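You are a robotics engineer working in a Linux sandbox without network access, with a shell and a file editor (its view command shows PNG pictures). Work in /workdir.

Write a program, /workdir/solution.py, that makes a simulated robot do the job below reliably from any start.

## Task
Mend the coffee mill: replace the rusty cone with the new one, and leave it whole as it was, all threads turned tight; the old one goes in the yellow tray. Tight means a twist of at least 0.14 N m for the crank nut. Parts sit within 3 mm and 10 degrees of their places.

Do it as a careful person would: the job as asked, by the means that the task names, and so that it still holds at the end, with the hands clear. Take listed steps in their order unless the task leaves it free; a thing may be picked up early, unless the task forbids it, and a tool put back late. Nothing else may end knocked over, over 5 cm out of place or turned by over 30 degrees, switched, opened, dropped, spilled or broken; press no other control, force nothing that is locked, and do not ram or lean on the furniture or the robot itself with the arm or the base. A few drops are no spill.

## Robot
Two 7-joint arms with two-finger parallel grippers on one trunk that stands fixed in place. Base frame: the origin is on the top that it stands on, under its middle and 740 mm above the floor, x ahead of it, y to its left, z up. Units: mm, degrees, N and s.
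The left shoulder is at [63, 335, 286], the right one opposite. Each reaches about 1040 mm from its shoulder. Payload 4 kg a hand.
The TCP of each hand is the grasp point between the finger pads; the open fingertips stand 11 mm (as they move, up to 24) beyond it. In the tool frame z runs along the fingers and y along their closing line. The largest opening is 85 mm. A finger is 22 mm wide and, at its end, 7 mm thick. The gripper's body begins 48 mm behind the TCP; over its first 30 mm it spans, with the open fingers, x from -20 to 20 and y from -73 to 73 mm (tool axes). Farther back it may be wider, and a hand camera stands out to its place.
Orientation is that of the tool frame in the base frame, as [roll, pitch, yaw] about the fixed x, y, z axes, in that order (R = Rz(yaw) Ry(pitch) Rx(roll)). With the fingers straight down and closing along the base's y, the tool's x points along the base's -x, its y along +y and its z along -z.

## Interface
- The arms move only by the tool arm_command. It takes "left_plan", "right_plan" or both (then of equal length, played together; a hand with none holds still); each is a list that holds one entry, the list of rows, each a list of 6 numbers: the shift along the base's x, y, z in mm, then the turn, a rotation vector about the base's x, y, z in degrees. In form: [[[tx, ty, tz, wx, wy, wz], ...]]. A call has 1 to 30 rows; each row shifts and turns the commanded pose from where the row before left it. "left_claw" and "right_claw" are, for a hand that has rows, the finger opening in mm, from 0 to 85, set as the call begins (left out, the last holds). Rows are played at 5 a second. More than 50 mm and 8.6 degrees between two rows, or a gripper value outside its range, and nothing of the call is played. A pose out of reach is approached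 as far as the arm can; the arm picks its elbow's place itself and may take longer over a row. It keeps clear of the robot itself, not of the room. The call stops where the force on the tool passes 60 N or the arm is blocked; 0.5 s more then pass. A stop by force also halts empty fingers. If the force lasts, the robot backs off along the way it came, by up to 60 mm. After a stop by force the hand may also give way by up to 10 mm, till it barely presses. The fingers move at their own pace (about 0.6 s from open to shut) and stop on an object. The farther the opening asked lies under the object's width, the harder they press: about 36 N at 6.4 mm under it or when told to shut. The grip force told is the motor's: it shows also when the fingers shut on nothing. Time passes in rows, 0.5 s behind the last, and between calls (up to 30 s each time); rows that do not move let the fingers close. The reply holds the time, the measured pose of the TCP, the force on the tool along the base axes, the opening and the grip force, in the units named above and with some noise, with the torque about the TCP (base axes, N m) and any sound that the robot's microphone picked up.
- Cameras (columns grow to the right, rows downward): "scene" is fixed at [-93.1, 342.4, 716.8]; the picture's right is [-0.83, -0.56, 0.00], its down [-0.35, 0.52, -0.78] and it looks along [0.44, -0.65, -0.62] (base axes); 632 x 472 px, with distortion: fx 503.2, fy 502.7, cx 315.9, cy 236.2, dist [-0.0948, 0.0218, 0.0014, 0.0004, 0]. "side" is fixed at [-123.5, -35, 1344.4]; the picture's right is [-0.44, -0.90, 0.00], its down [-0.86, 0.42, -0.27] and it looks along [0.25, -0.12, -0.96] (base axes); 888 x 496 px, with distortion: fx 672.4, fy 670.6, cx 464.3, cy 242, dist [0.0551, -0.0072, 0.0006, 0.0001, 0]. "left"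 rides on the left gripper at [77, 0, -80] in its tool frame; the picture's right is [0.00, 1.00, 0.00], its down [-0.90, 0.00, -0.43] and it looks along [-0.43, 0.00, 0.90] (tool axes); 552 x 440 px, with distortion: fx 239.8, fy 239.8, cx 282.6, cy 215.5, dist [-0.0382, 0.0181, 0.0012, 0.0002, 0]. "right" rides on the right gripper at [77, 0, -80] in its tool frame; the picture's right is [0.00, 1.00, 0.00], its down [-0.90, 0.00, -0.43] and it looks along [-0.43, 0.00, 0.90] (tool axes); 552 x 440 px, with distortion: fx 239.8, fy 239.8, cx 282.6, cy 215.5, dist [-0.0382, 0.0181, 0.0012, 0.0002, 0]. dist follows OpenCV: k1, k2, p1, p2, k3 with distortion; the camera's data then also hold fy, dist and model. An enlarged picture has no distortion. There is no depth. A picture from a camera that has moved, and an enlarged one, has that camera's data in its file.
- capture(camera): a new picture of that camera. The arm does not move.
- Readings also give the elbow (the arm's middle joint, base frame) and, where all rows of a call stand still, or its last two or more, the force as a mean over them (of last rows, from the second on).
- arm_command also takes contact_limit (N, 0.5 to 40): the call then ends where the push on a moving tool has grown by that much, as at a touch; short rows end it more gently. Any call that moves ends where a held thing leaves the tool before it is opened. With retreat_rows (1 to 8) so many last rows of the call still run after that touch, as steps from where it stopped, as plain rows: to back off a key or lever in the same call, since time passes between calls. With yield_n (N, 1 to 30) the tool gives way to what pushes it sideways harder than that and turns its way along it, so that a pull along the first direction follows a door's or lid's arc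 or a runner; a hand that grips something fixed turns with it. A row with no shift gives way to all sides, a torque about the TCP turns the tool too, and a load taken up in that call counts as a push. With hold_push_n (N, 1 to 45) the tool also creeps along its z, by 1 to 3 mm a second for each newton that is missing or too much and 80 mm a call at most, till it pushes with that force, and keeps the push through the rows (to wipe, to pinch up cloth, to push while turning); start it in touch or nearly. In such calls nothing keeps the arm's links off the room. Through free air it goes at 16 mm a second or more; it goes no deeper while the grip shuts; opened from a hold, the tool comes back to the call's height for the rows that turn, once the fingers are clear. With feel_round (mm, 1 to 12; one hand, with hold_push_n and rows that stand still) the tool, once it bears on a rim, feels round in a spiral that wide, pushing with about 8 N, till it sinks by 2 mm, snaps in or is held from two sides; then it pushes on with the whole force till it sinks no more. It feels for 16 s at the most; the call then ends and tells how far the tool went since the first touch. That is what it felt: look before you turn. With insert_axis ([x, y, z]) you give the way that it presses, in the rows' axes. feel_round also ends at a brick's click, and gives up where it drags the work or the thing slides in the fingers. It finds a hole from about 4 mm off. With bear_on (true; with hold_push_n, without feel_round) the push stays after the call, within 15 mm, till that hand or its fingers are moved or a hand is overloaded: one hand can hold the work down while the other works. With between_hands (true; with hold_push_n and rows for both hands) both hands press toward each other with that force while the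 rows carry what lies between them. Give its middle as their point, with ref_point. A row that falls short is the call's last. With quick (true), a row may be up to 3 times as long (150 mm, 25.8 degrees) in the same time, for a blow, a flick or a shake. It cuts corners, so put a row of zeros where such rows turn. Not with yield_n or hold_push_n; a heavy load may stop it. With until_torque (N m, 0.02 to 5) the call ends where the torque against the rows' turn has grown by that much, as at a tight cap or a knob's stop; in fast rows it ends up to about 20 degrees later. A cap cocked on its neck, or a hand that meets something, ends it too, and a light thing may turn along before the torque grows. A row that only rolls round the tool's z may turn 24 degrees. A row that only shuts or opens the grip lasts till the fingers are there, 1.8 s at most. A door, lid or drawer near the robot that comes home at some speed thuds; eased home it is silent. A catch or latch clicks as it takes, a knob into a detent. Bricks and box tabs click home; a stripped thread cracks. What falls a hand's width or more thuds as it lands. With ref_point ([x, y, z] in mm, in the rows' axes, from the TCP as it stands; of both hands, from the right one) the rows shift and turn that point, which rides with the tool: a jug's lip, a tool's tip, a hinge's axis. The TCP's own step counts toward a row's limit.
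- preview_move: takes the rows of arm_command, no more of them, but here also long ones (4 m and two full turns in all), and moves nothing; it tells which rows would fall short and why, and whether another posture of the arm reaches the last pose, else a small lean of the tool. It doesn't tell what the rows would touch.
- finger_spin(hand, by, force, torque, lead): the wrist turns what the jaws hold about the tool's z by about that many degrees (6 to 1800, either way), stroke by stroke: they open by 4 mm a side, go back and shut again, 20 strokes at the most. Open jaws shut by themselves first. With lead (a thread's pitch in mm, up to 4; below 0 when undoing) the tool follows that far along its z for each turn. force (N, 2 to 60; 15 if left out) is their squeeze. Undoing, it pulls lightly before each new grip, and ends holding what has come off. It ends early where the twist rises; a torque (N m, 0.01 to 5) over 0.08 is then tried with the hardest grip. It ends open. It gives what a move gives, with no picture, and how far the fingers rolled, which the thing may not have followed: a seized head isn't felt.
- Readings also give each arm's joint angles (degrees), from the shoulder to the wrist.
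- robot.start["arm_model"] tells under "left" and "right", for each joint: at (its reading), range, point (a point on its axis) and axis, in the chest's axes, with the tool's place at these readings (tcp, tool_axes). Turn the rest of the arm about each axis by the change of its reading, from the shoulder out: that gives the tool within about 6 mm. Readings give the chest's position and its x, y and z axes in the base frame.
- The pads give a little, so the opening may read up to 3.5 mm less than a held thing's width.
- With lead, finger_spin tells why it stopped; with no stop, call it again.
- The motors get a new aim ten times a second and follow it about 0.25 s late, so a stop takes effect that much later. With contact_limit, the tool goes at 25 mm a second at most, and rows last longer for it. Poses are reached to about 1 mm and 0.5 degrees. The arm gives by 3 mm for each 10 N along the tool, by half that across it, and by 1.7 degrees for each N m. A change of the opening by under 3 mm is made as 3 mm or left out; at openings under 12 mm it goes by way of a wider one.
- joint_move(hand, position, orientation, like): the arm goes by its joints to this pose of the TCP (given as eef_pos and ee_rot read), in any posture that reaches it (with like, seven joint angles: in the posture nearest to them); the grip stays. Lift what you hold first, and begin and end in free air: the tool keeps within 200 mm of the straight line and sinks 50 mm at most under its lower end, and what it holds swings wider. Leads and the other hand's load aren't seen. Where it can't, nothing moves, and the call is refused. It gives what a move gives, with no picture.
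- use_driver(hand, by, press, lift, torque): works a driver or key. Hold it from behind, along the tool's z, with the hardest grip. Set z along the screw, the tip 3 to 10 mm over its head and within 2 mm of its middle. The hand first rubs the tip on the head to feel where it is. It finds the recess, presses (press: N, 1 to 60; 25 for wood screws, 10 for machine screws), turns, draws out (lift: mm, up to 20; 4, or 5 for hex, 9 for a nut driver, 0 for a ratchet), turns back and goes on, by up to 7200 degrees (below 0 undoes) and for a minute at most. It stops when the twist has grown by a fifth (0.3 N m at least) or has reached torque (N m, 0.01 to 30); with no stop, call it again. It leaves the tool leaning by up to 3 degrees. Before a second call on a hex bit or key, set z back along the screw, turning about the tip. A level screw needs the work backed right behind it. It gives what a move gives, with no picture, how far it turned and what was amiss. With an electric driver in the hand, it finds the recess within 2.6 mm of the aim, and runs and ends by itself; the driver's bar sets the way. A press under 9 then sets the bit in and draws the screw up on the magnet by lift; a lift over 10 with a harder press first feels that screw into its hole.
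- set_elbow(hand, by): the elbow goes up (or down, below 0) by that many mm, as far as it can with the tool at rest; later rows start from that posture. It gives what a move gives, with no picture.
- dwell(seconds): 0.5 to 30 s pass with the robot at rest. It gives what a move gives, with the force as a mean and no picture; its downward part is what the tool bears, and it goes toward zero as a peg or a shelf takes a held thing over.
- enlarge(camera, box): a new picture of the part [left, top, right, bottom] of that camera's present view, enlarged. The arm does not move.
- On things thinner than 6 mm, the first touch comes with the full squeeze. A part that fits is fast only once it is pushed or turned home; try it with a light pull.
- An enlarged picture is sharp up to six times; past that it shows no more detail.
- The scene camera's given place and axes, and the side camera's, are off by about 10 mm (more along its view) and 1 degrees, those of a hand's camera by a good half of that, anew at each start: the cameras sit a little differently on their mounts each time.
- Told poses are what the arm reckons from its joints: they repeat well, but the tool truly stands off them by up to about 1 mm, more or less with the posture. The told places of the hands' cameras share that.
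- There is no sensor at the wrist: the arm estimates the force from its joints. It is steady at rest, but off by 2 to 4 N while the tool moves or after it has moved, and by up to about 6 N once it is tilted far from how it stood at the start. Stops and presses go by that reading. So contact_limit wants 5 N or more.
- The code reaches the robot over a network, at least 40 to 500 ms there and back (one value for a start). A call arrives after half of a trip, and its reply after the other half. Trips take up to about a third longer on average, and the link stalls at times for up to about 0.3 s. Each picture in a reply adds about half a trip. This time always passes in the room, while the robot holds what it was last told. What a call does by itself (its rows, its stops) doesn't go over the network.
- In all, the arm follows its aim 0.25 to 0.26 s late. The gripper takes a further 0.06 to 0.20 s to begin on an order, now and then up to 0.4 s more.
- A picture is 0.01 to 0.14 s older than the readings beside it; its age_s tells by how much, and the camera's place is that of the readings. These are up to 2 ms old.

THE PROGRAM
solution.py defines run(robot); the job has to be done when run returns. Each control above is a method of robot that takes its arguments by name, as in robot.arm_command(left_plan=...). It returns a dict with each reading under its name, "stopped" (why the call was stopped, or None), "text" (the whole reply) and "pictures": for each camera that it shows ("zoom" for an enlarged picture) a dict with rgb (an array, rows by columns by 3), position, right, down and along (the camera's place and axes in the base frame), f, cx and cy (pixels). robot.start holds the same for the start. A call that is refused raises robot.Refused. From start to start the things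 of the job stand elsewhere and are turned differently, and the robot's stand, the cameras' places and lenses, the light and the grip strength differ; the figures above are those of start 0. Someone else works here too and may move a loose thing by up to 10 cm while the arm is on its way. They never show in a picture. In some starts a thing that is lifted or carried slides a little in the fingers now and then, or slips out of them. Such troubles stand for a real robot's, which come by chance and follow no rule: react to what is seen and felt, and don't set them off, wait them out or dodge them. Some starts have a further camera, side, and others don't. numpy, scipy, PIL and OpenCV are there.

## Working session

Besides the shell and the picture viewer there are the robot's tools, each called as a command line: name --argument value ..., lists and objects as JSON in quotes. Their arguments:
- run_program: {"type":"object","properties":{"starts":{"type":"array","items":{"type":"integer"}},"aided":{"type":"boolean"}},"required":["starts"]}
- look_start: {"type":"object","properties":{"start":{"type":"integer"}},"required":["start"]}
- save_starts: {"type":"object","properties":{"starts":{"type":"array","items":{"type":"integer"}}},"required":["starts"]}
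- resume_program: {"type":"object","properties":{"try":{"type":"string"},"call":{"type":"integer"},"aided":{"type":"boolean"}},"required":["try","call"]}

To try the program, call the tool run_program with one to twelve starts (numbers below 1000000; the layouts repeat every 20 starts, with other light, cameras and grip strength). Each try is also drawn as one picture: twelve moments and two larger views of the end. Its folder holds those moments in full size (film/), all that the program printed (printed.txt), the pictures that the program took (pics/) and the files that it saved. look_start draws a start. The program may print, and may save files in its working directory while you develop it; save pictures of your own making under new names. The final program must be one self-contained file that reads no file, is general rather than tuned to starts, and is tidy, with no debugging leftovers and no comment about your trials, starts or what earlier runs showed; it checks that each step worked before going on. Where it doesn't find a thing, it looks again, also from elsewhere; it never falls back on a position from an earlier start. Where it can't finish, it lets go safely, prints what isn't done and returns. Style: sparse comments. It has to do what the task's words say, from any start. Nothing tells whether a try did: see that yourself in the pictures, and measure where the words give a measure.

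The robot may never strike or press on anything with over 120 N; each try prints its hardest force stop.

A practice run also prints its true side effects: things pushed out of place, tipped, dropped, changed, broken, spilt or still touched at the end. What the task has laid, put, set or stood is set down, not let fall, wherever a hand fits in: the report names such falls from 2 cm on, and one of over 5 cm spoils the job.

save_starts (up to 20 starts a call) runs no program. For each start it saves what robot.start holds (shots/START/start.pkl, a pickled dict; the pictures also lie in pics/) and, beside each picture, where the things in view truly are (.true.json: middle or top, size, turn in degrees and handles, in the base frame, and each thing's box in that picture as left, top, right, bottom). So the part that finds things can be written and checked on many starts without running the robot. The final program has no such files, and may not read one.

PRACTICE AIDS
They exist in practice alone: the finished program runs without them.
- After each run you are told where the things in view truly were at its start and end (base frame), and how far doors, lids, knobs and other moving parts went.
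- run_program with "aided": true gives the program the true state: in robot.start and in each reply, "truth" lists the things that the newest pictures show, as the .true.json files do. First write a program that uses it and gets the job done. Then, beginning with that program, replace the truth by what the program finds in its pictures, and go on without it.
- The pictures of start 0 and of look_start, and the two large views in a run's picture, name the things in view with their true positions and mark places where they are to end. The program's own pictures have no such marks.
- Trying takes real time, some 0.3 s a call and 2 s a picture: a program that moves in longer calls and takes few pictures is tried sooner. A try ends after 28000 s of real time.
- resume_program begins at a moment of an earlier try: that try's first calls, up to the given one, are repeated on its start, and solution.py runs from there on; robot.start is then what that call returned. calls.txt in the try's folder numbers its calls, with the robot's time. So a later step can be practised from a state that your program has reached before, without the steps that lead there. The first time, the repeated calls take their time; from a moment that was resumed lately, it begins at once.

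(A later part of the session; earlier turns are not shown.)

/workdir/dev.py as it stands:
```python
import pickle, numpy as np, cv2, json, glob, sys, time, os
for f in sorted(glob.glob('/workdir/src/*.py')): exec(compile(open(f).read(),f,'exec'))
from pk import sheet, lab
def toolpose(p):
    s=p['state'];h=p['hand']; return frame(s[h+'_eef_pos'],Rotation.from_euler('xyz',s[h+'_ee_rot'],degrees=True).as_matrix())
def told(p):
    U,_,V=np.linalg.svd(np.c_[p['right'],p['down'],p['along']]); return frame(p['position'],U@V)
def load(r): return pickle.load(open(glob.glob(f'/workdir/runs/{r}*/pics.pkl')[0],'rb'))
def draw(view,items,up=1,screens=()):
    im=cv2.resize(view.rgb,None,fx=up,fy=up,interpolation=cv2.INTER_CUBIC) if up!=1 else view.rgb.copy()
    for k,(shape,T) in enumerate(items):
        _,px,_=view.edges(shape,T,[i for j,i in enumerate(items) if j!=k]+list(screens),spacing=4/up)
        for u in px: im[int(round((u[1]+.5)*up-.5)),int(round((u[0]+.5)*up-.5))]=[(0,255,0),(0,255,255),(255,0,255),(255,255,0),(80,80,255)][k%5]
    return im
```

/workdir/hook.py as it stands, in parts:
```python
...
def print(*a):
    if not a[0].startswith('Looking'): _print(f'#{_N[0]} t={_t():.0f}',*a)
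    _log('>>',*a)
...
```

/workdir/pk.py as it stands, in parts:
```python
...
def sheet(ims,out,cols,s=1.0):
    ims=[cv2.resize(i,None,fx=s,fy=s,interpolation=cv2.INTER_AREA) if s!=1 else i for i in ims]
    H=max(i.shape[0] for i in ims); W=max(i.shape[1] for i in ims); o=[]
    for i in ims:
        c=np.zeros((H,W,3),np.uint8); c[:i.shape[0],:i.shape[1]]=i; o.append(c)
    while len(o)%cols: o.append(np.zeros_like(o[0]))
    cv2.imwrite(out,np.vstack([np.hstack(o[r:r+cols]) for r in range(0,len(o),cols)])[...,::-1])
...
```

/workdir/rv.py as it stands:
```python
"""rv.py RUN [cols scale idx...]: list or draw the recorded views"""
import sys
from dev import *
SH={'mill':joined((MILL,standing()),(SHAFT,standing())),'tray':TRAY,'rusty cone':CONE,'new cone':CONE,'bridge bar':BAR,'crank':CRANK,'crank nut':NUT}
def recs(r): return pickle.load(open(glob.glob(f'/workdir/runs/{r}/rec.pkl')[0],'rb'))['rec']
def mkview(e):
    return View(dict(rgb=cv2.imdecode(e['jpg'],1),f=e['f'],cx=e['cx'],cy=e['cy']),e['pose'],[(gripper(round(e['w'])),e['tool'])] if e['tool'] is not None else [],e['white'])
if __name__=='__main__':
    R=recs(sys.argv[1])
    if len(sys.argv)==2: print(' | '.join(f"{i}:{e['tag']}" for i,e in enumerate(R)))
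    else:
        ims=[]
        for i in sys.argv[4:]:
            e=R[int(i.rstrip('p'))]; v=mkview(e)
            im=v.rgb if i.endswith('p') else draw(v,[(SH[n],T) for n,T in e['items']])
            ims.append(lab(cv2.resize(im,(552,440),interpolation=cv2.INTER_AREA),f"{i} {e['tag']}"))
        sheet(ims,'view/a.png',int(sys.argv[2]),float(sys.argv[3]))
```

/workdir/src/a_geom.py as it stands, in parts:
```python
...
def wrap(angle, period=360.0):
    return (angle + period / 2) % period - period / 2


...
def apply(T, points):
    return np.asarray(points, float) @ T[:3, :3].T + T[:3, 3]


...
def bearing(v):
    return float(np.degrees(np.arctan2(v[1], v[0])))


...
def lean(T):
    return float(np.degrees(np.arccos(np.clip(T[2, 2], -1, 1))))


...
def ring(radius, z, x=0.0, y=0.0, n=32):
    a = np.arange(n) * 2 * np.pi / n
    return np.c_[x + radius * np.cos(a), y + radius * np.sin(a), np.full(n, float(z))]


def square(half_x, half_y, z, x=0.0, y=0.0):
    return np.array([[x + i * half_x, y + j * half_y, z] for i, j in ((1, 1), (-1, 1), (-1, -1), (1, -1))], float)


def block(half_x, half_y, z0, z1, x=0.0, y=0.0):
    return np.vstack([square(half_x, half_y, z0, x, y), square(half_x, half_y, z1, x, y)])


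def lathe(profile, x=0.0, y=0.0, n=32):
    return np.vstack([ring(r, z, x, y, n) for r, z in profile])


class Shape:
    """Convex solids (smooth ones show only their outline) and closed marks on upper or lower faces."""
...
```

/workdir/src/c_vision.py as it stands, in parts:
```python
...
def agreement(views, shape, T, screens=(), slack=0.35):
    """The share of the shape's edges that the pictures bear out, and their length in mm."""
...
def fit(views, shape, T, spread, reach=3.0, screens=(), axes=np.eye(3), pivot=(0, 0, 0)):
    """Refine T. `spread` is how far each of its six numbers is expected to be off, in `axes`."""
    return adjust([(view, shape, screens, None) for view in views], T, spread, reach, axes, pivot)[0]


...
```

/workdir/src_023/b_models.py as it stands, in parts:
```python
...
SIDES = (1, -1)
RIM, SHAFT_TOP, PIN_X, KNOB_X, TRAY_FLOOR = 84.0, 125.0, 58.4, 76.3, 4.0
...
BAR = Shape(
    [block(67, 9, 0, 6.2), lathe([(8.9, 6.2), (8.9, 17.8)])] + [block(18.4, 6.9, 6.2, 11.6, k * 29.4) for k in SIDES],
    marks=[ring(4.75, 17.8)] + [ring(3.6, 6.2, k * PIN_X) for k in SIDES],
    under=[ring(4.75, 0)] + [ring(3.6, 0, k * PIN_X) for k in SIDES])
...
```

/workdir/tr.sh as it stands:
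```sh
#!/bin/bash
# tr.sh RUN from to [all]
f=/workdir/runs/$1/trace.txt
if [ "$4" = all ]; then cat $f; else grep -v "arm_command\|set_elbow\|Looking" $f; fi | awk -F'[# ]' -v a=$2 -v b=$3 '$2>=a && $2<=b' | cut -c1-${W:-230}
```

```bash
cd /workdir; for s in 67 73 78 72; do echo == $s; grep "finger_spin\|^#[0-9]* t=[0-9]* nut" runs/027_start$s/trace.txt | tail -9 | sed 's/ F \[.*q7 [-0-9.]*//; s/finger_spin right//; s/finger_spin left//' | cut -c1-330; done
```

```text
== 67
#361 t=681 nut 117.82 TRUE [182.0, 110.0, 128.0] y-83.0 t0
#364 t=684     {'by': 900.0, 'lead': 1.0, 'force': 30, 'torque': 0.35000000000000003} [181.6, 110.0, 140.7] [179.3, 0.5, -15.3]  ['fingers rolled: 900.0', 'strokes: 6']
#373 t=761 nut 114.7 TRUE [182.0, 110.0, 126.0] y97.0 t0
#376 t=764     {'by': 200.0, 'lead': 1.0, 'force': 30, 'torque': 0.35000000000000003} [182.1, 110.0, 140.4] [-179.9, 0.2, -35.5]  ['fingers rolled: 200.0', 'strokes: 2']
#387 t=788 nut 114.59 TRUE [182.0, 110.0, 125.0] y-103.0 t0
#390 t=792     {'by': 200.0, 'lead': 1.0, 'force': 30, 'torque': 0.28} [181.3, 109.8, 139.5] [-179.9, -0.1, 18.9] the twist at the wrist rose to the torque asked for ['fingers rolled: 176.0', 'strokes: 3', 'stopped: the twist at the wrist rose to the torque asked for']
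#399 t=823 nut 114.96 TRUE [182.0, 110.0, 125.0] y87.0 t0
#402 t=826     {'by': 238.1891332781936, 'lead': 1.0, 'force': 30, 'torque': 0.28} [182.4, 109.8, 140.5] [-180.0, 0.0, 152.4] the twist at the wrist rose to the torque asked for ['fingers rolled: 11.0', 'strokes: 2', 'stopped: the twist at the wrist rose to the torque asked for']
#410 t=848 nut 113.92 TRUE [182.0, 110.0, 125.0] y86.0 t0
== 73
#414 t=631 nut 118.1 TRUE [204.0, 135.0, 128.0] y5.0 t0
#419 t=636     {'by': 900.0, 'lead': 1.0, 'force': 30, 'torque': 0.35000000000000003} [204.3, 134.9, 142.3] [-179.9, 0.9, -17.6]  ['fingers rolled: 900.0', 'strokes: 6']
#430 t=711 nut 115.1 TRUE [204.0, 135.0, 126.0] y-175.0 t0
#434 t=715     {'by': 286.2192175802471, 'lead': 1.0, 'force': 30, 'torque': 0.35000000000000003} [204.5, 135.2, 139.9] [179.9, 0.1, 56.9]  ['fingers rolled: 286.0', 'strokes: 3']
#444 t=744 nut 114.27 TRUE [204.0, 135.0, 125.0] y-101.0 t0
#447 t=747     {'by': 200.0, 'lead': 1.0, 'force': 30, 'torque': 0.28} [204.2, 134.8, 139.3] [-179.9, 0.4, 70.1] the twist at the wrist rose to the torque asked for ['fingers rolled: 71.0', 'strokes: 3', 'stopped: the twist at the wrist rose to the torque asked for']
#456 t=770 nut 113.97 TRUE [204.0, 135.0, 125.0] y-176.0 t0
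#459 t=772     {'by': 200.0, 'lead': 1.0, 'force': 30, 'torque': 0.28} [204.1, 135.0, 139.3] [179.8, -0.3, 160.3] the twist at the wrist rose to the torque asked for ['fingers rolled: 2.0', 'strokes: 2', 'stopped: the twist at the wrist rose to the torque asked for']
#469 t=792 nut 113.73 TRUE [204.0, 135.0, 125.0] y-175.0 t0
== 78
#450 t=728 nut 117.68 TRUE [217.0, 109.0, 128.0] y18.0 t0
#455 t=732     {'by': 900.0, 'lead': 1.0, 'force': 30, 'torque': 0.35000000000000003} [216.7, 108.0, 140.7] [-179.5, -0.7, -19.5]  ['fingers rolled: 900.0', 'strokes: 6']
#464 t=806 nut 115.08 TRUE [217.0, 109.0, 126.0] y-164.0 t0
#467 t=809     {'by': 280.3040960456582, 'lead': 1.0, 'force': 30, 'torque': 0.35000000000000003} [216.2, 107.7, 140.2] [179.9, 0.0, -119.7]  ['fingers rolled: 280.0', 'strokes: 2']
#476 t=832 nut 114.05 TRUE [217.0, 109.0, 125.0] y-85.0 t0
#479 t=835     {'by': 200.0, 'lead': 1.0, 'force': 30, 'torque': 0.28} [216.7, 108.0, 139.4] [179.9, -0.1, 83.0] the twist at the wrist rose to the torque asked for ['fingers rolled: 70.0', 'strokes: 3', 'stopped: the twist at the wrist rose to the torque asked for']
#488 t=858 nut 114.76 TRUE [217.0, 109.0, 125.0] y-162.0 t0
#492 t=861     {'by': 200.0, 'lead': 1.0, 'force': 30, 'torque': 0.28} [216.0, 108.3, 139.4] [-179.8, -0.1, 156.2] the twist at the wrist rose to the torque asked for ['fingers rolled: 1.0', 'strokes: 2', 'stopped: the twist at the wrist rose to the torque asked for']
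#500 t=880 nut 114.15 TRUE [217.0, 109.0, 125.0] y-161.0 t0
== 72
#356 t=473 nut 120.74 TRUE [180.0, 47.0, 131.0] y25.0 t0
#359 t=477     {'by': 900.0, 'lead': 1.0, 'force': 30, 'torque': 0.35000000000000003} [179.3, 47.4, 144.8] [-179.7, -0.5, -17.8]  ['fingers rolled: 900.0', 'strokes: 6']
#368 t=552 nut 118.15 TRUE [180.0, 47.0, 128.0] y-156.0 t0
#372 t=555     {'by': 900.0, 'lead': 1.0, 'force': 30, 'torque': 0.35000000000000003} [178.7, 47.6, 140.9] [179.9, 0.4, -18.3]  ['fingers rolled: 900.0', 'strokes: 6']
#381 t=629 nut 115.82 TRUE [180.0, 47.0, 126.0] y24.0 t0
#384 t=632     {'by': 545.8164016818216, 'lead': 1.0, 'force': 30, 'torque': 0.35000000000000003} [179.6, 47.5, 139.5] [-179.8, 0.3, 1.6] the twist at the wrist rose to the torque asked for ['fingers rolled: 368.0', 'strokes: 4', 'stopped: the twist at the wrist rose to the torque asked for']
#393 t=674 nut 115.07 TRUE [180.0, 47.0, 125.0] y25.0 t0
#396 t=676     {'by': 276.50596712534366, 'lead': 1.0, 'force': 30, 'torque': 0.35000000000000003} [179.5, 47.6, 142.2] [180.0, 0.0, 135.0] the twist at the wrist rose to the torque asked for ['fingers rolled: 22.0', 'strokes: 2', 'stopped: the twist at the wrist rose to the torque asked for']
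#405 t=696 nut 115.02 TRUE [180.0, 47.0, 125.0] y24.0 t0
```

```bash
cd /workdir; W=210 ./tr.sh 027_start78 262 372; W=200 ./tr.sh 027_start74 268 300
```

```text
#263 t=382 examine bridge bar q=0.66 col=0.93 (517.2,-171.4,-0.0 y-140.0 l0.0) from (517.0,-171.2,0.0 y-140.0 l0.0) TRUE [517.0, -172.0, 9.0] y-140.0 t0
#269 t=389 plan bridge bar (517.2,-171.4,-0.0 y-140.0 l0.0) right kind (0, 0, 1) at [ 0.1  0.  15.9] w 18 33 picktilt 0 mill (216.5,108.3,83.5 y-34.0 l0.0) puttilt 0
#271 t=392 >> Trouble: the bridge bar slipped out of the fingers.
#280 t=398 hunt bridge bar 0.00 352 (499.6,-156.9,36.5 y56.0 l78.3) [ 491.9 -152.7   38.3] TRUE [483.0, -150.0, 9.0] y-118.0 t90
#287 t=411 hunt bridge bar 1.07 352 (489.9,-154.4,9.4 y-118.2 l91.9) [ 482.1 -150.2    9.1] TRUE [483.0, -150.0, 9.0] y-118.0 t90
#295 t=427 hunt bridge bar 1.18 381 (490.0,-154.3,9.3 y-118.4 l91.6) [ 482.2 -150.1    9. ] TRUE [483.0, -150.0, 9.0] y-118.0 t90
#295 t=427 plan bridge bar (490.0,-154.3,9.4 y61.6 l91.6) right kind (1, 80, 1) at [11.   0.  19.1] w 17.8 33 picktilt 12 aside (281.7,-34.9,7.5 y59.6 l43.3) puttilt 37
#298 t=444 relook bridge bar [6.7000e-01 8.1243e+02] (490.0,-154.0,9.3 y61.6 l86.5) TRUE [483.0, -150.0, 9.0] y-118.0 t90
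#298 t=444 plan bridge bar (490.0,-154.0,9.3 y61.6 l86.5) right kind (1, 80, 1) at [11.   0.  16.1] w 17.8 33 picktilt 6 aside (281.7,-34.9,7.5 y59.6 l43.3) puttilt 37
#303 t=448 relook bridge bar [5.2000e-01 7.0128e+02] (490.4,-154.2,9.4 y61.6 l91.5) TRUE [483.0, -150.0, 9.0] y-118.0 t90
#306 t=454 >> Trouble: the fingers met something on the way to the bridge bar.
#306 t=454 plan bridge bar (490.4,-154.2,9.4 y61.6 l91.5) right kind (6, 350, 0) at [ 0.   0.  17.6] w 11.6 27 picktilt 10 aside (280.7,-36.8,12.6 y39.8 l48.0) puttilt 43
#309 t=462 relook bridge bar [5.8000e-01 7.4789e+02] (490.1,-154.3,9.6 y61.7 l92.2) TRUE [483.0, -150.0, 9.0] y-118.0 t90
#309 t=462 plan bridge bar (490.1,-154.3,9.6 y61.7 l92.2) right kind (6, 350, 0) at [ 0.   0.  17.6] w 11.6 27 picktilt 10 aside (280.7,-36.8,12.6 y39.8 l48.0) puttilt 43
#314 t=467 relook bridge bar [5.8000e-01 7.0007e+02] (490.1,-154.2,9.4 y61.7 l91.8) TRUE [483.0, -150.0, 9.0] y-118.0 t90
#322 t=477 >> Trouble: the fingers did not close on the bridge bar.
#322 t=477 plan bridge bar (490.1,-154.2,9.4 y61.7 l91.8) right kind (1, 80, 0) at [-11.   -0.   19.1] w 17.8 33 picktilt 12 aside (610.8,-168.4,6.9 y-119.9 l47.1) puttilt 33
#325 t=487 relook bridge bar [5.4000e-01 8.3282e+02] (490.1,-154.4,9.9 y61.7 l90.6) TRUE [484.0, -150.0, 9.0] y-118.0 t90
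#325 t=487 plan bridge bar (490.1,-154.4,9.9 y61.7 l90.6) right kind (1, 80, 0) at [-11.   -0.   19.1] w 17.8 33 picktilt 11 aside (610.8,-168.4,6.9 y-119.9 l47.1) puttilt 33
#328 t=489 relook bridge bar [5.1000e-01 5.8215e+02] (490.1,-154.2,10.0 y61.7 l90.9) TRUE [484.0, -150.0, 9.0] y-118.0 t90
#335 t=500 plan bridge bar (490.1,-154.2,10.0 y61.7 l90.9) right kind (1, 80, 0) at [-10.9  -0.   18.9] w 17.8 33 picktilt 11 aside (610.8,-168.4,6.9 y-119.9 l47.1) puttilt 33
#342 t=513 hold bridge bar ok=True q=0.57 shift [-0.28  0.02 -0.02] turn [-0.1 -0.9  0.2] (610.5,-167.4,41.5 y-120.1 l47.9) TRUE [617.0, -170.0, 46.0] y60.0 t46
#353 t=526 hunt bridge bar 0.00 412 (609.1,-165.7,0.5 y-120.0 l7.9) [ 610.2 -166.3    9.4] TRUE [610.0, -166.0, 9.0] y60.0 t0
#360 t=536 hunt bridge bar 1.32 412 (609.2,-166.0,-0.3 y-120.0 l4.6) [ 609.8 -166.5    8.6] TRUE [610.0, -166.0, 9.0] y60.0 t0
#360 t=536 plan bridge bar (609.2,-166.0,1.2 y-120.0 l4.6) right kind (0, 0, 1) at [ 0.   0.  16.1] w 18 33 picktilt 5 mill (216.5,108.3,83.5 y-34.0 l0.0) puttilt 0
#363 t=548 relook bridge bar [6.4000e-01 8.1955e+02] (609.4,-165.9,0.5 y-119.9 l1.4) TRUE [610.0, -166.0, 9.0] y60.0 t0
#363 t=548 plan bridge bar (609.4,-165.9,0.5 y-119.9 l1.4) right kind (0, 0, 1) at [ 0.   0.  16.1] w 18 33 picktilt 1 mill (216.5,108.3,83.5 y-34.0 l0.0) puttilt 0
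#366 t=550 relook bridge bar [6.5000e-01 7.1271e+02] (609.6,-166.0,0.7 y-120.0 l2.2) TRUE [610.0, -166.0, 9.0] y60.0 t0
#270 t=397 hold new cone ok=True q=0.54 shift [-0.1  -0.02 -0.02] turn [-0.1  0.6 -0.4] (368.4,122.3,35.4 y40.7 l0.6) TRUE [369.0, 121.0, 52.0] y124.0 t0
#275 t=404 examine new cone q=0.47 col=0.86 (369.2,121.6,-0.0 y41.3 l0.0) from (368.1,121.2,0.0 y40.0 l0.0) TRUE [370.0, 121.0, 17.0] y122.0 t0
#275 t=404 plan new cone (369.2,121.6,-0.0 y41.3 l0.0) right kind (0, 0, 0) at [ 0.   0.  16.1] w 17.5 32 picktilt 0 mill (188.5,81.5,49.7 y-50.9 l0.0) puttilt 0
#278 t=411 examine new cone q=0.41 col=0.95 (369.1,121.5,0.0 y41.3 l0.0) from (369.2,121.6,-0.0 y41.3 l0.0) TRUE [370.0, 121.0, 17.0] y122.0 t0
#278 t=411 plan new cone (369.1,121.5,0.0 y41.3 l0.0) right kind (0, 0, 0) at [ 0.   0.  16.1] w 17.5 32 picktilt 0 mill (188.5,81.5,49.7 y-90.9 l0.0) puttilt 0
#278 t=411 >> Trouble: the new cone calls for another grasp.
#278 t=411 plan new cone (369.1,121.5,0.0 y41.3 l0.0) right kind (0, 0, 0) at [ 0.   0.  16.1] w 17.5 32 picktilt 0 mill (188.5,81.5,49.7 y109.1 l0.0) puttilt 0
#282 t=424 examine new cone q=0.51 col=0.95 (369.8,121.3,0.0 y40.0 l0.0) from (369.1,121.5,0.0 y41.3 l0.0) TRUE [370.0, 121.0, 17.0] y122.0 t0
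#282 t=424 plan new cone (369.8,121.3,0.0 y40.0 l0.0) right kind (0, 0, 0) at [ 0.   0.  16.1] w 17.5 32 picktilt 0 mill (188.5,81.5,49.7 y-90.9 l0.0) puttilt 0
#282 t=424 >> Trouble: the new cone calls for another grasp.
#282 t=424 plan new cone (369.8,121.3,0.0 y40.0 l0.0) right kind (0, 0, 0) at [ 0.   0.  16.1] w 17.5 32 picktilt 0 mill (188.5,81.5,49.7 y-90.9 l0.0) puttilt 0
#286 t=440 examine new cone q=0.46 col=0.95 (369.3,121.6,0.0 y40.0 l0.0) from (369.8,121.3,0.0 y40.0 l0.0) TRUE [370.0, 121.0, 17.0] y122.0 t0
#286 t=440 plan new cone (369.3,121.6,0.0 y40.0 l0.0) right kind (0, 0, 0) at [ 0.   0.  16.1] w 17.5 32 picktilt 0 mill (188.5,81.5,49.7 y-90.9 l0.0) puttilt 0
#291 t=446 examine new cone q=0.44 col=0.95 (369.1,121.6,0.0 y40.5 l0.0) from (369.3,121.6,0.0 y40.0 l0.0) TRUE [370.0, 121.0, 17.0] y122.0 t0
#295 t=452 plan new cone (369.1,121.6,0.0 y40.5 l0.0) right kind (0, 0, 0) at [-0.2  0.  16.2] w 17.5 32 picktilt 0 mill (188.5,81.5,49.7 y-90.9 l0.0) puttilt 0
#299 t=461 examine mill q=0.66 col=0.93 (188.7,81.4,-0.4 y-130.8 l0.0) from (188.5,81.5,-0.3 y-130.9 l0.0) TRUE [189.0, 81.0, 63.0] y-131.0 t0
```

```bash
cd /workdir; W=235 ./tr.sh 027_start78 303 322 all | grep arm_command | sed 's/arm_command right//; s/el \[.*q7/q7/; s/right_//g' | cut -c1-170;  W=235 ./tr.sh 027_start74 274 286 all | grep "arm_command\|elbow" | sed 's/arm_command right//; s/right_//g' | cut -c1-190
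```

```text
#304 t=448     {'plan': 1} [460.2, -137.3, 49.6] [179.9, -11.4, -28.4] F [-0.8, 0.6, -2.2] M -0.18 w 33.3 q7 -48.6  []
#305 t=450     {'plan': 8, 'contact_limit': 10} [464.8, -139.2, 24.8] [179.9, -11.2, -28.3] F [-1.7, -0.8, 5.9] M -0.05 w 33.3 q7 -47.6  []
#306 t=452     {'plan': 8} [452.7, -133.4, 91.0] [180.0, -11.7, -28.4] F [-0.2, 1.9, -1.5] M -0.26 w 33.3 q7 -50.9  []
#308 t=454     {'plan': 24, 'claw': 27.0} [477.6, -160.6, 95.0] [178.6, 10.2, 61.5] F [0.4, -0.2, -0.1] M 0.07 w 27.2 q7 35.2  []
#310 t=462     {'plan': 1, 'claw': 27.0} [476.3, -160.6, 95.0] [177.6, 10.0, 61.4] F [0.8, 0.7, -1.0] M 0.02 w 27.2 q7 34.2  []
#311 t=464     {'plan': 2} [474.9, -168.1, 54.5] [177.7, 10.2, 61.3] F [0.7, -0.1, -1.6] M -0.01 w 27.2 q7 34.2  []
#312 t=465     {'plan': 1} [473.9, -167.6, 54.6] [177.7, 10.2, 61.3] F [0.9, 0.1, -1.7] M 0.04 w 27.2 q7 34.1  []
#313 t=466     {'plan': 1} [473.8, -168.8, 54.2] [177.7, 10.2, 61.3] F [0.9, 0.2, -0.7] M 0.04 w 27.2 q7 34.2  []
#315 t=467     {'plan': 1} [473.7, -168.7, 54.3] [178.2, 10.3, 61.4] F [1.8, 0.6, -1.2] M -0.04 w 27.2 q7 34.6  []
#316 t=468     {'plan': 8, 'contact_limit': 10} [471.8, -173.6, 26.8] [178.2, 10.3, 61.4] F [0.1, 0.4, 0.6] M 0.05 w 27.2 q7 34.6  []
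#317 t=470     {'plan': 1} [472.0, -173.5, 27.3] [178.2, 10.2, 61.4] F [0.0, 0.5, 0.6] M 0.05 w 27.2 q7 34.6  []
#318 t=471     {'plan': 1} [473.0, -173.8, 25.9] [178.2, 10.3, 61.4] F [-0.5, 1.1, 0.2] M 0.06 w 27.2 q7 34.6  []
#319 t=472     {'plan': 1} [473.4, -172.8, 26.9] [178.2, 10.2, 61.4] F [-0.7, 0.7, -0.4] M 0.01 w 27.2 q7 34.6  []
#320 t=473     {'plan': 1, 'claw': 0.0} [473.5, -172.9, 27.0] [178.2, 10.2, 61.5] F [-1.0, 0.3, 0.5] M 0.0 w 14.1 q7 34.6  []
#321 t=474     {'plan': 1, 'claw': 27.0} [473.5, -172.8, 26.9] [178.2, 10.2, 61.5] F [-0.6, 0.6, -0.2] M -0.01 w 27.2 q7 34.6  []
#322 t=475     {'plan': 8} [476.6, -160.5, 95.8] [178.2, 10.2, 61.5] F [-1.2, 0.7, -2.4] M -0.2 w 27.2 q7 34.1  []
#274 t=403     {'plan': 3} [345.8, 142.8, 108.2] [179.8, 20.5, 137.3] F [1.1, 0.7, -0.2] M -0.22 w 32.5 el [236.0, -56.1, 553.2] q7 47.7  []
#277 t=404     {'plan': 17, 'claw': 32.0} [368.9, 121.3, 113.0] [-179.7, 0.4, 116.5] F [-2.0, -0.1, 1.2] M -0.09 w 32.5 el [286.0, -133.9, 582.3] q7 45.8  []
#280 t=411     {'plan': 30, 'claw': 32.0} [369.3, 121.2, 292.9] [-179.9, -0.2, -30.5] F [-1.9, -0.2, -0.1] M -0.13 w 32.5 el [188.0, -134.0, 635.8] q7 -84.0  []
#281 t=422     {'plan': 11, 'claw': 32.0} [369.2, 121.3, 112.8] [-180.0, -0.2, -33.9] F [-1.6, 0.9, 1.6] M -0.11 w 32.5 el [213.0, -90.0, 594.9] q7 -86.3  []
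#284 t=424     {'plan': 30, 'claw': 32.0} [369.7, 121.4, 302.2] [179.7, 0.1, 107.8] F [-1.7, -0.2, -0.4] M -0.2 w 32.5 el [241.9, -165.9, 627.8] q7 42.6  []
#285 t=436     {'plan': 19, 'claw': 32.0} [369.0, 121.4, 113.2] [-180.0, 0.1, 160.3] F [-0.4, 0.1, 2.2] M -0.1 w 32.5 el [307.0, -147.1, 573.4] q7 84.4  []
```

```bash
cd /workdir; python - <<'E'
from rv import *
R=recs('027_start78'); ims=[]
for e in R:
    n=int(e['tag'].split()[0])
    if n in (309,314,328,342) and e['items']:
        v=mkview(e); im=draw(v,[(SH[k],T) for k,T in e['items']]); ims.append(lab(im,e['tag'])); print(im.shape)
sheet(ims,'view/a.png',2,1.0)
E
```

```text
(443, 552, 3)
(443, 552, 3)
(443, 552, 3)
(443, 552, 3)
```

View /workdir/view/a.png

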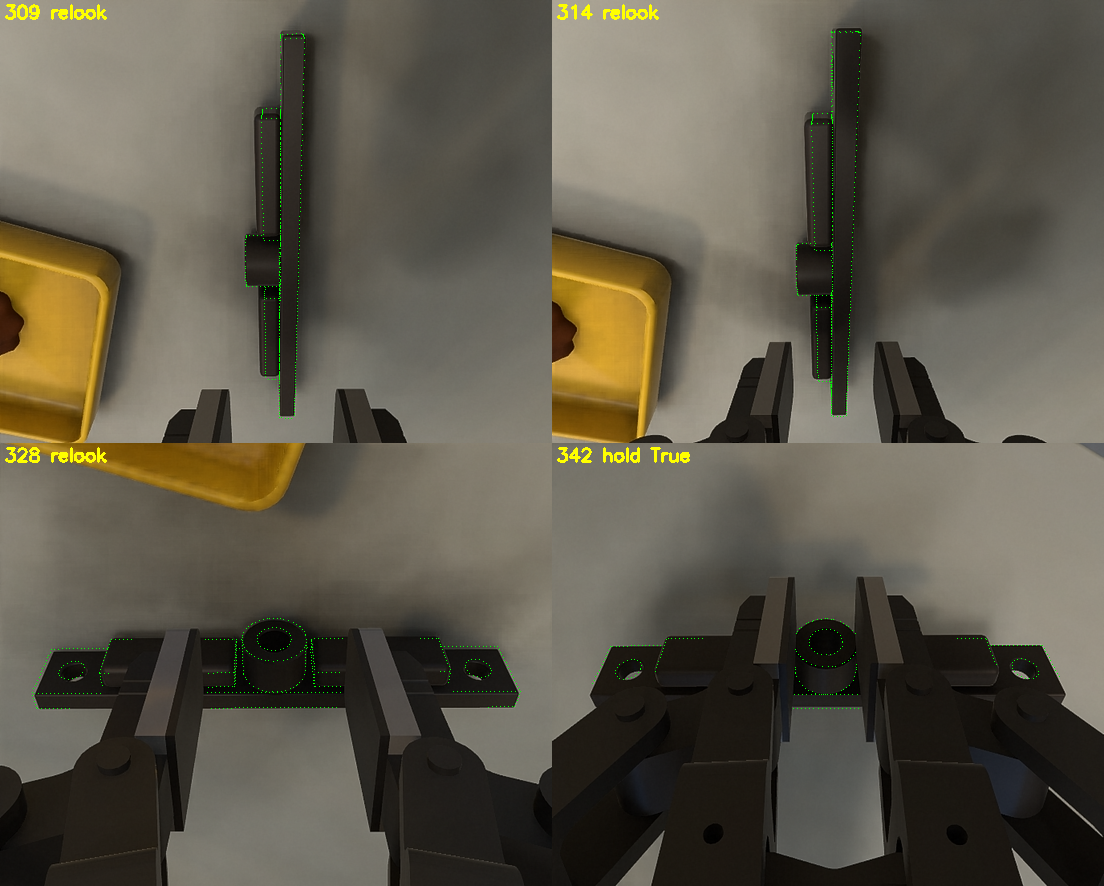

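```bash
cd /workdir; cat > /tmp/a.py <<'E'
from rv import *
def mk(kind,top=14.,r=2.4,hy=7.,hx=18.5):
    marks=dict(marks=[ring(4.75, 17.8)] + [ring(3.6, 6.2, k * PIN_X) for k in SIDES],under=[ring(4.75, 0)] + [ring(3.6, 0, k * PIN_X) for k in SIDES])
    base=[block(67, 9, 0, 6.2), lathe([(8.9, 6.2), (8.9, 17.8)])]
    prof=[(0,6.2)]+[(r-r*np.cos(a),top-r+r*np.sin(a)) for a in np.radians([0,30,60,90])]
    ribs=[np.vstack([square(hx-d,hy-d,z,k*29.4) for d,z in prof]) for k in SIDES]
    if kind=='solid': return Shape(base+ribs,**marks)
    if kind=='smooth': return Shape(base,smooth=ribs,**marks)
    if kind=='cap': return Shape(base+[block(18.4, 6.9, 6.2, 11.6, k * 29.4) for k in SIDES],smooth=ribs,**marks)
M={'old':BAR,'solid':mk('solid'),'smooth':mk('smooth'),'cap':mk('cap'),'smooth r3':mk('smooth',r=3),'smooth r2':mk('smooth',r=2),'sm 13.6':mk('smooth',top=13.6)}
items=[]
for run in ['027_start%d'%s for s in (67,72,73,74,75,76,77,78,87,89)]+['023_start13','023_start3']:
    for e in recs(run):
        if e['items'] and e['items'][0][0]=='bridge bar' and 'all' not in e['tag'] and 'bridge bar' in e['truth']:
            t=e['truth']['bridge bar']; T=e['items'][0][1]
            if np.linalg.norm(apply(T,BAR.middle)-t['centre'])<3: items.append(({k:e[k] for k in e if k!='truth'},T,t))
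print(len(items))
res={k:[] for k in M}
for e,T,t in items:
    v=mkview(e); hold='hold' in e['tag']; side=t['tilt']>20
    scr=[(SH[n],P) for n,P in e['world'].items() if P is not None and n!='bridge bar' and not hold]
    for k,S in M.items():
        F=fit([v],S,T,(1,1,.7,1,1,1),1.5,scr)
        d=apply(F,BAR.middle)-t['centre']
        res[k].append((2 if side else hold,agreement([v],S,F,scr)[0],np.linalg.norm(d[:2]),d[2],abs(wrap(bearing(F[:,0])-t['yaw'],180)),abs(lean(F)-t['tilt'])))
for k,r in res.items():
    r=np.array(r); print(k.ljust(10),' | '.join(f"{(r[:,0]==g).sum()} "+str(r[r[:,0]==g,1:].mean(0).round(2)) for g in (0,1,2)))
E
python /tmp/a.py
```

```text
100
old        62 [ 0.64  0.65 -0.24  0.15  0.56] | 25 [ 0.63  0.72 -0.25  0.15  0.55] | 13 [ 0.64  0.77 -0.    0.24  1.59]
solid      62 [ 0.66  0.64 -0.25  0.15  0.61] | 25 [ 0.65  0.74 -0.18  0.15  0.73] | 13 [ 0.71  0.76 -0.11  0.24  1.48]
smooth     62 [ 0.67  0.64 -0.24  0.15  0.62] | 25 [ 0.65  0.74 -0.17  0.15  0.68] | 13 [ 0.71  0.77 -0.12  0.24  1.5 ]
cap        62 [ 0.63  0.66 -0.2   0.15  0.78] | 25 [ 0.64  0.74 -0.17  0.17  0.84] | 13 [ 0.67  0.78 -0.15  0.24  1.6 ]
smooth r3  62 [ 0.66  0.64 -0.22  0.15  0.56] | 25 [ 0.65  0.72 -0.18  0.15  0.63] | 13 [ 0.7   0.79 -0.01  0.23  1.43]
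smooth r2  62 [ 0.67  0.64 -0.3   0.15  0.65] | 25 [ 0.66  0.73 -0.21  0.15  0.73] | 13 [ 0.71  0.75 -0.18  0.25  1.6 ]
sm 13.6    62 [ 0.66  0.64 -0.21  0.14  0.53] | 25 [ 0.65  0.73 -0.17  0.15  0.64] | 13 [0.68 0.81 0.13 0.24 1.37]
```

```bash
cd /workdir; ls; cat mk.sh; wc -l src/*; cat ed.py
```

```text
dd.py
dev.py
drops_all.pkl
e1.py
e10.py
e2.py
e3.py
e4.py
e5.py
e6.py
e7.py
e8.py
e9.py
ed.py
g1.py
g2.py
g3.py
g4.py
g5.py
geo.py
h1.py
holds.pkl
hook.py
hook_drop.py
hunt_res.pkl
lib0.py
m1.py
m2.py
mk.sh
o1.txt
o2.txt
pics
pk.py
runs
rv.py
shots
showlog.py
sol_024.py
solution.py
src
src_015
src_017
src_019
src_020
src_023
st.py
start0
t1.py
t2.py
t3.py
t4.py
t5.py
t6.py
t7.py
t8.py
tools.py
tr.sh
v1.py
v2.py
v3.py
v4.py
v5.py
v6.py
v6b.py
v7.py
v8.py
view
w1.py
w2.py
#!/bin/bash
cd /workdir; cat src/*.py > solution.py; [ "$1" = final ] || cat hook.py >> solution.py; [ "$1" = drop ] && cat hook_drop.py >> solution.py; python -c "import ast;ast.parse(open('solution.py').read())" && wc -l solution.py
   235 src/a_geom.py
   161 src/b_models.py
   251 src/c_vision.py
   136 src/c_wfind.py
   108 src/d_room.py
    96 src/d_sgrasp.py
   249 src/e_arm.py
   812 src/f_job.py
  2048 total
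def sub(f,a,b):
    f='/workdir/src/'+f; s=open(f).read(); assert s.count(a)==1,(f,a,s.count(a)); open(f,'w').write(s.replace(a,b))
def cut(f,a,b,new):
    f='/workdir/src/'+f; s=open(f).read(); assert s.count(a)==1,(a,s.count(a)); i=s.index(a); j=s.index(b,i+1) if b else len(s); open(f,'w').write(s[:i]+new+s[j:])
```

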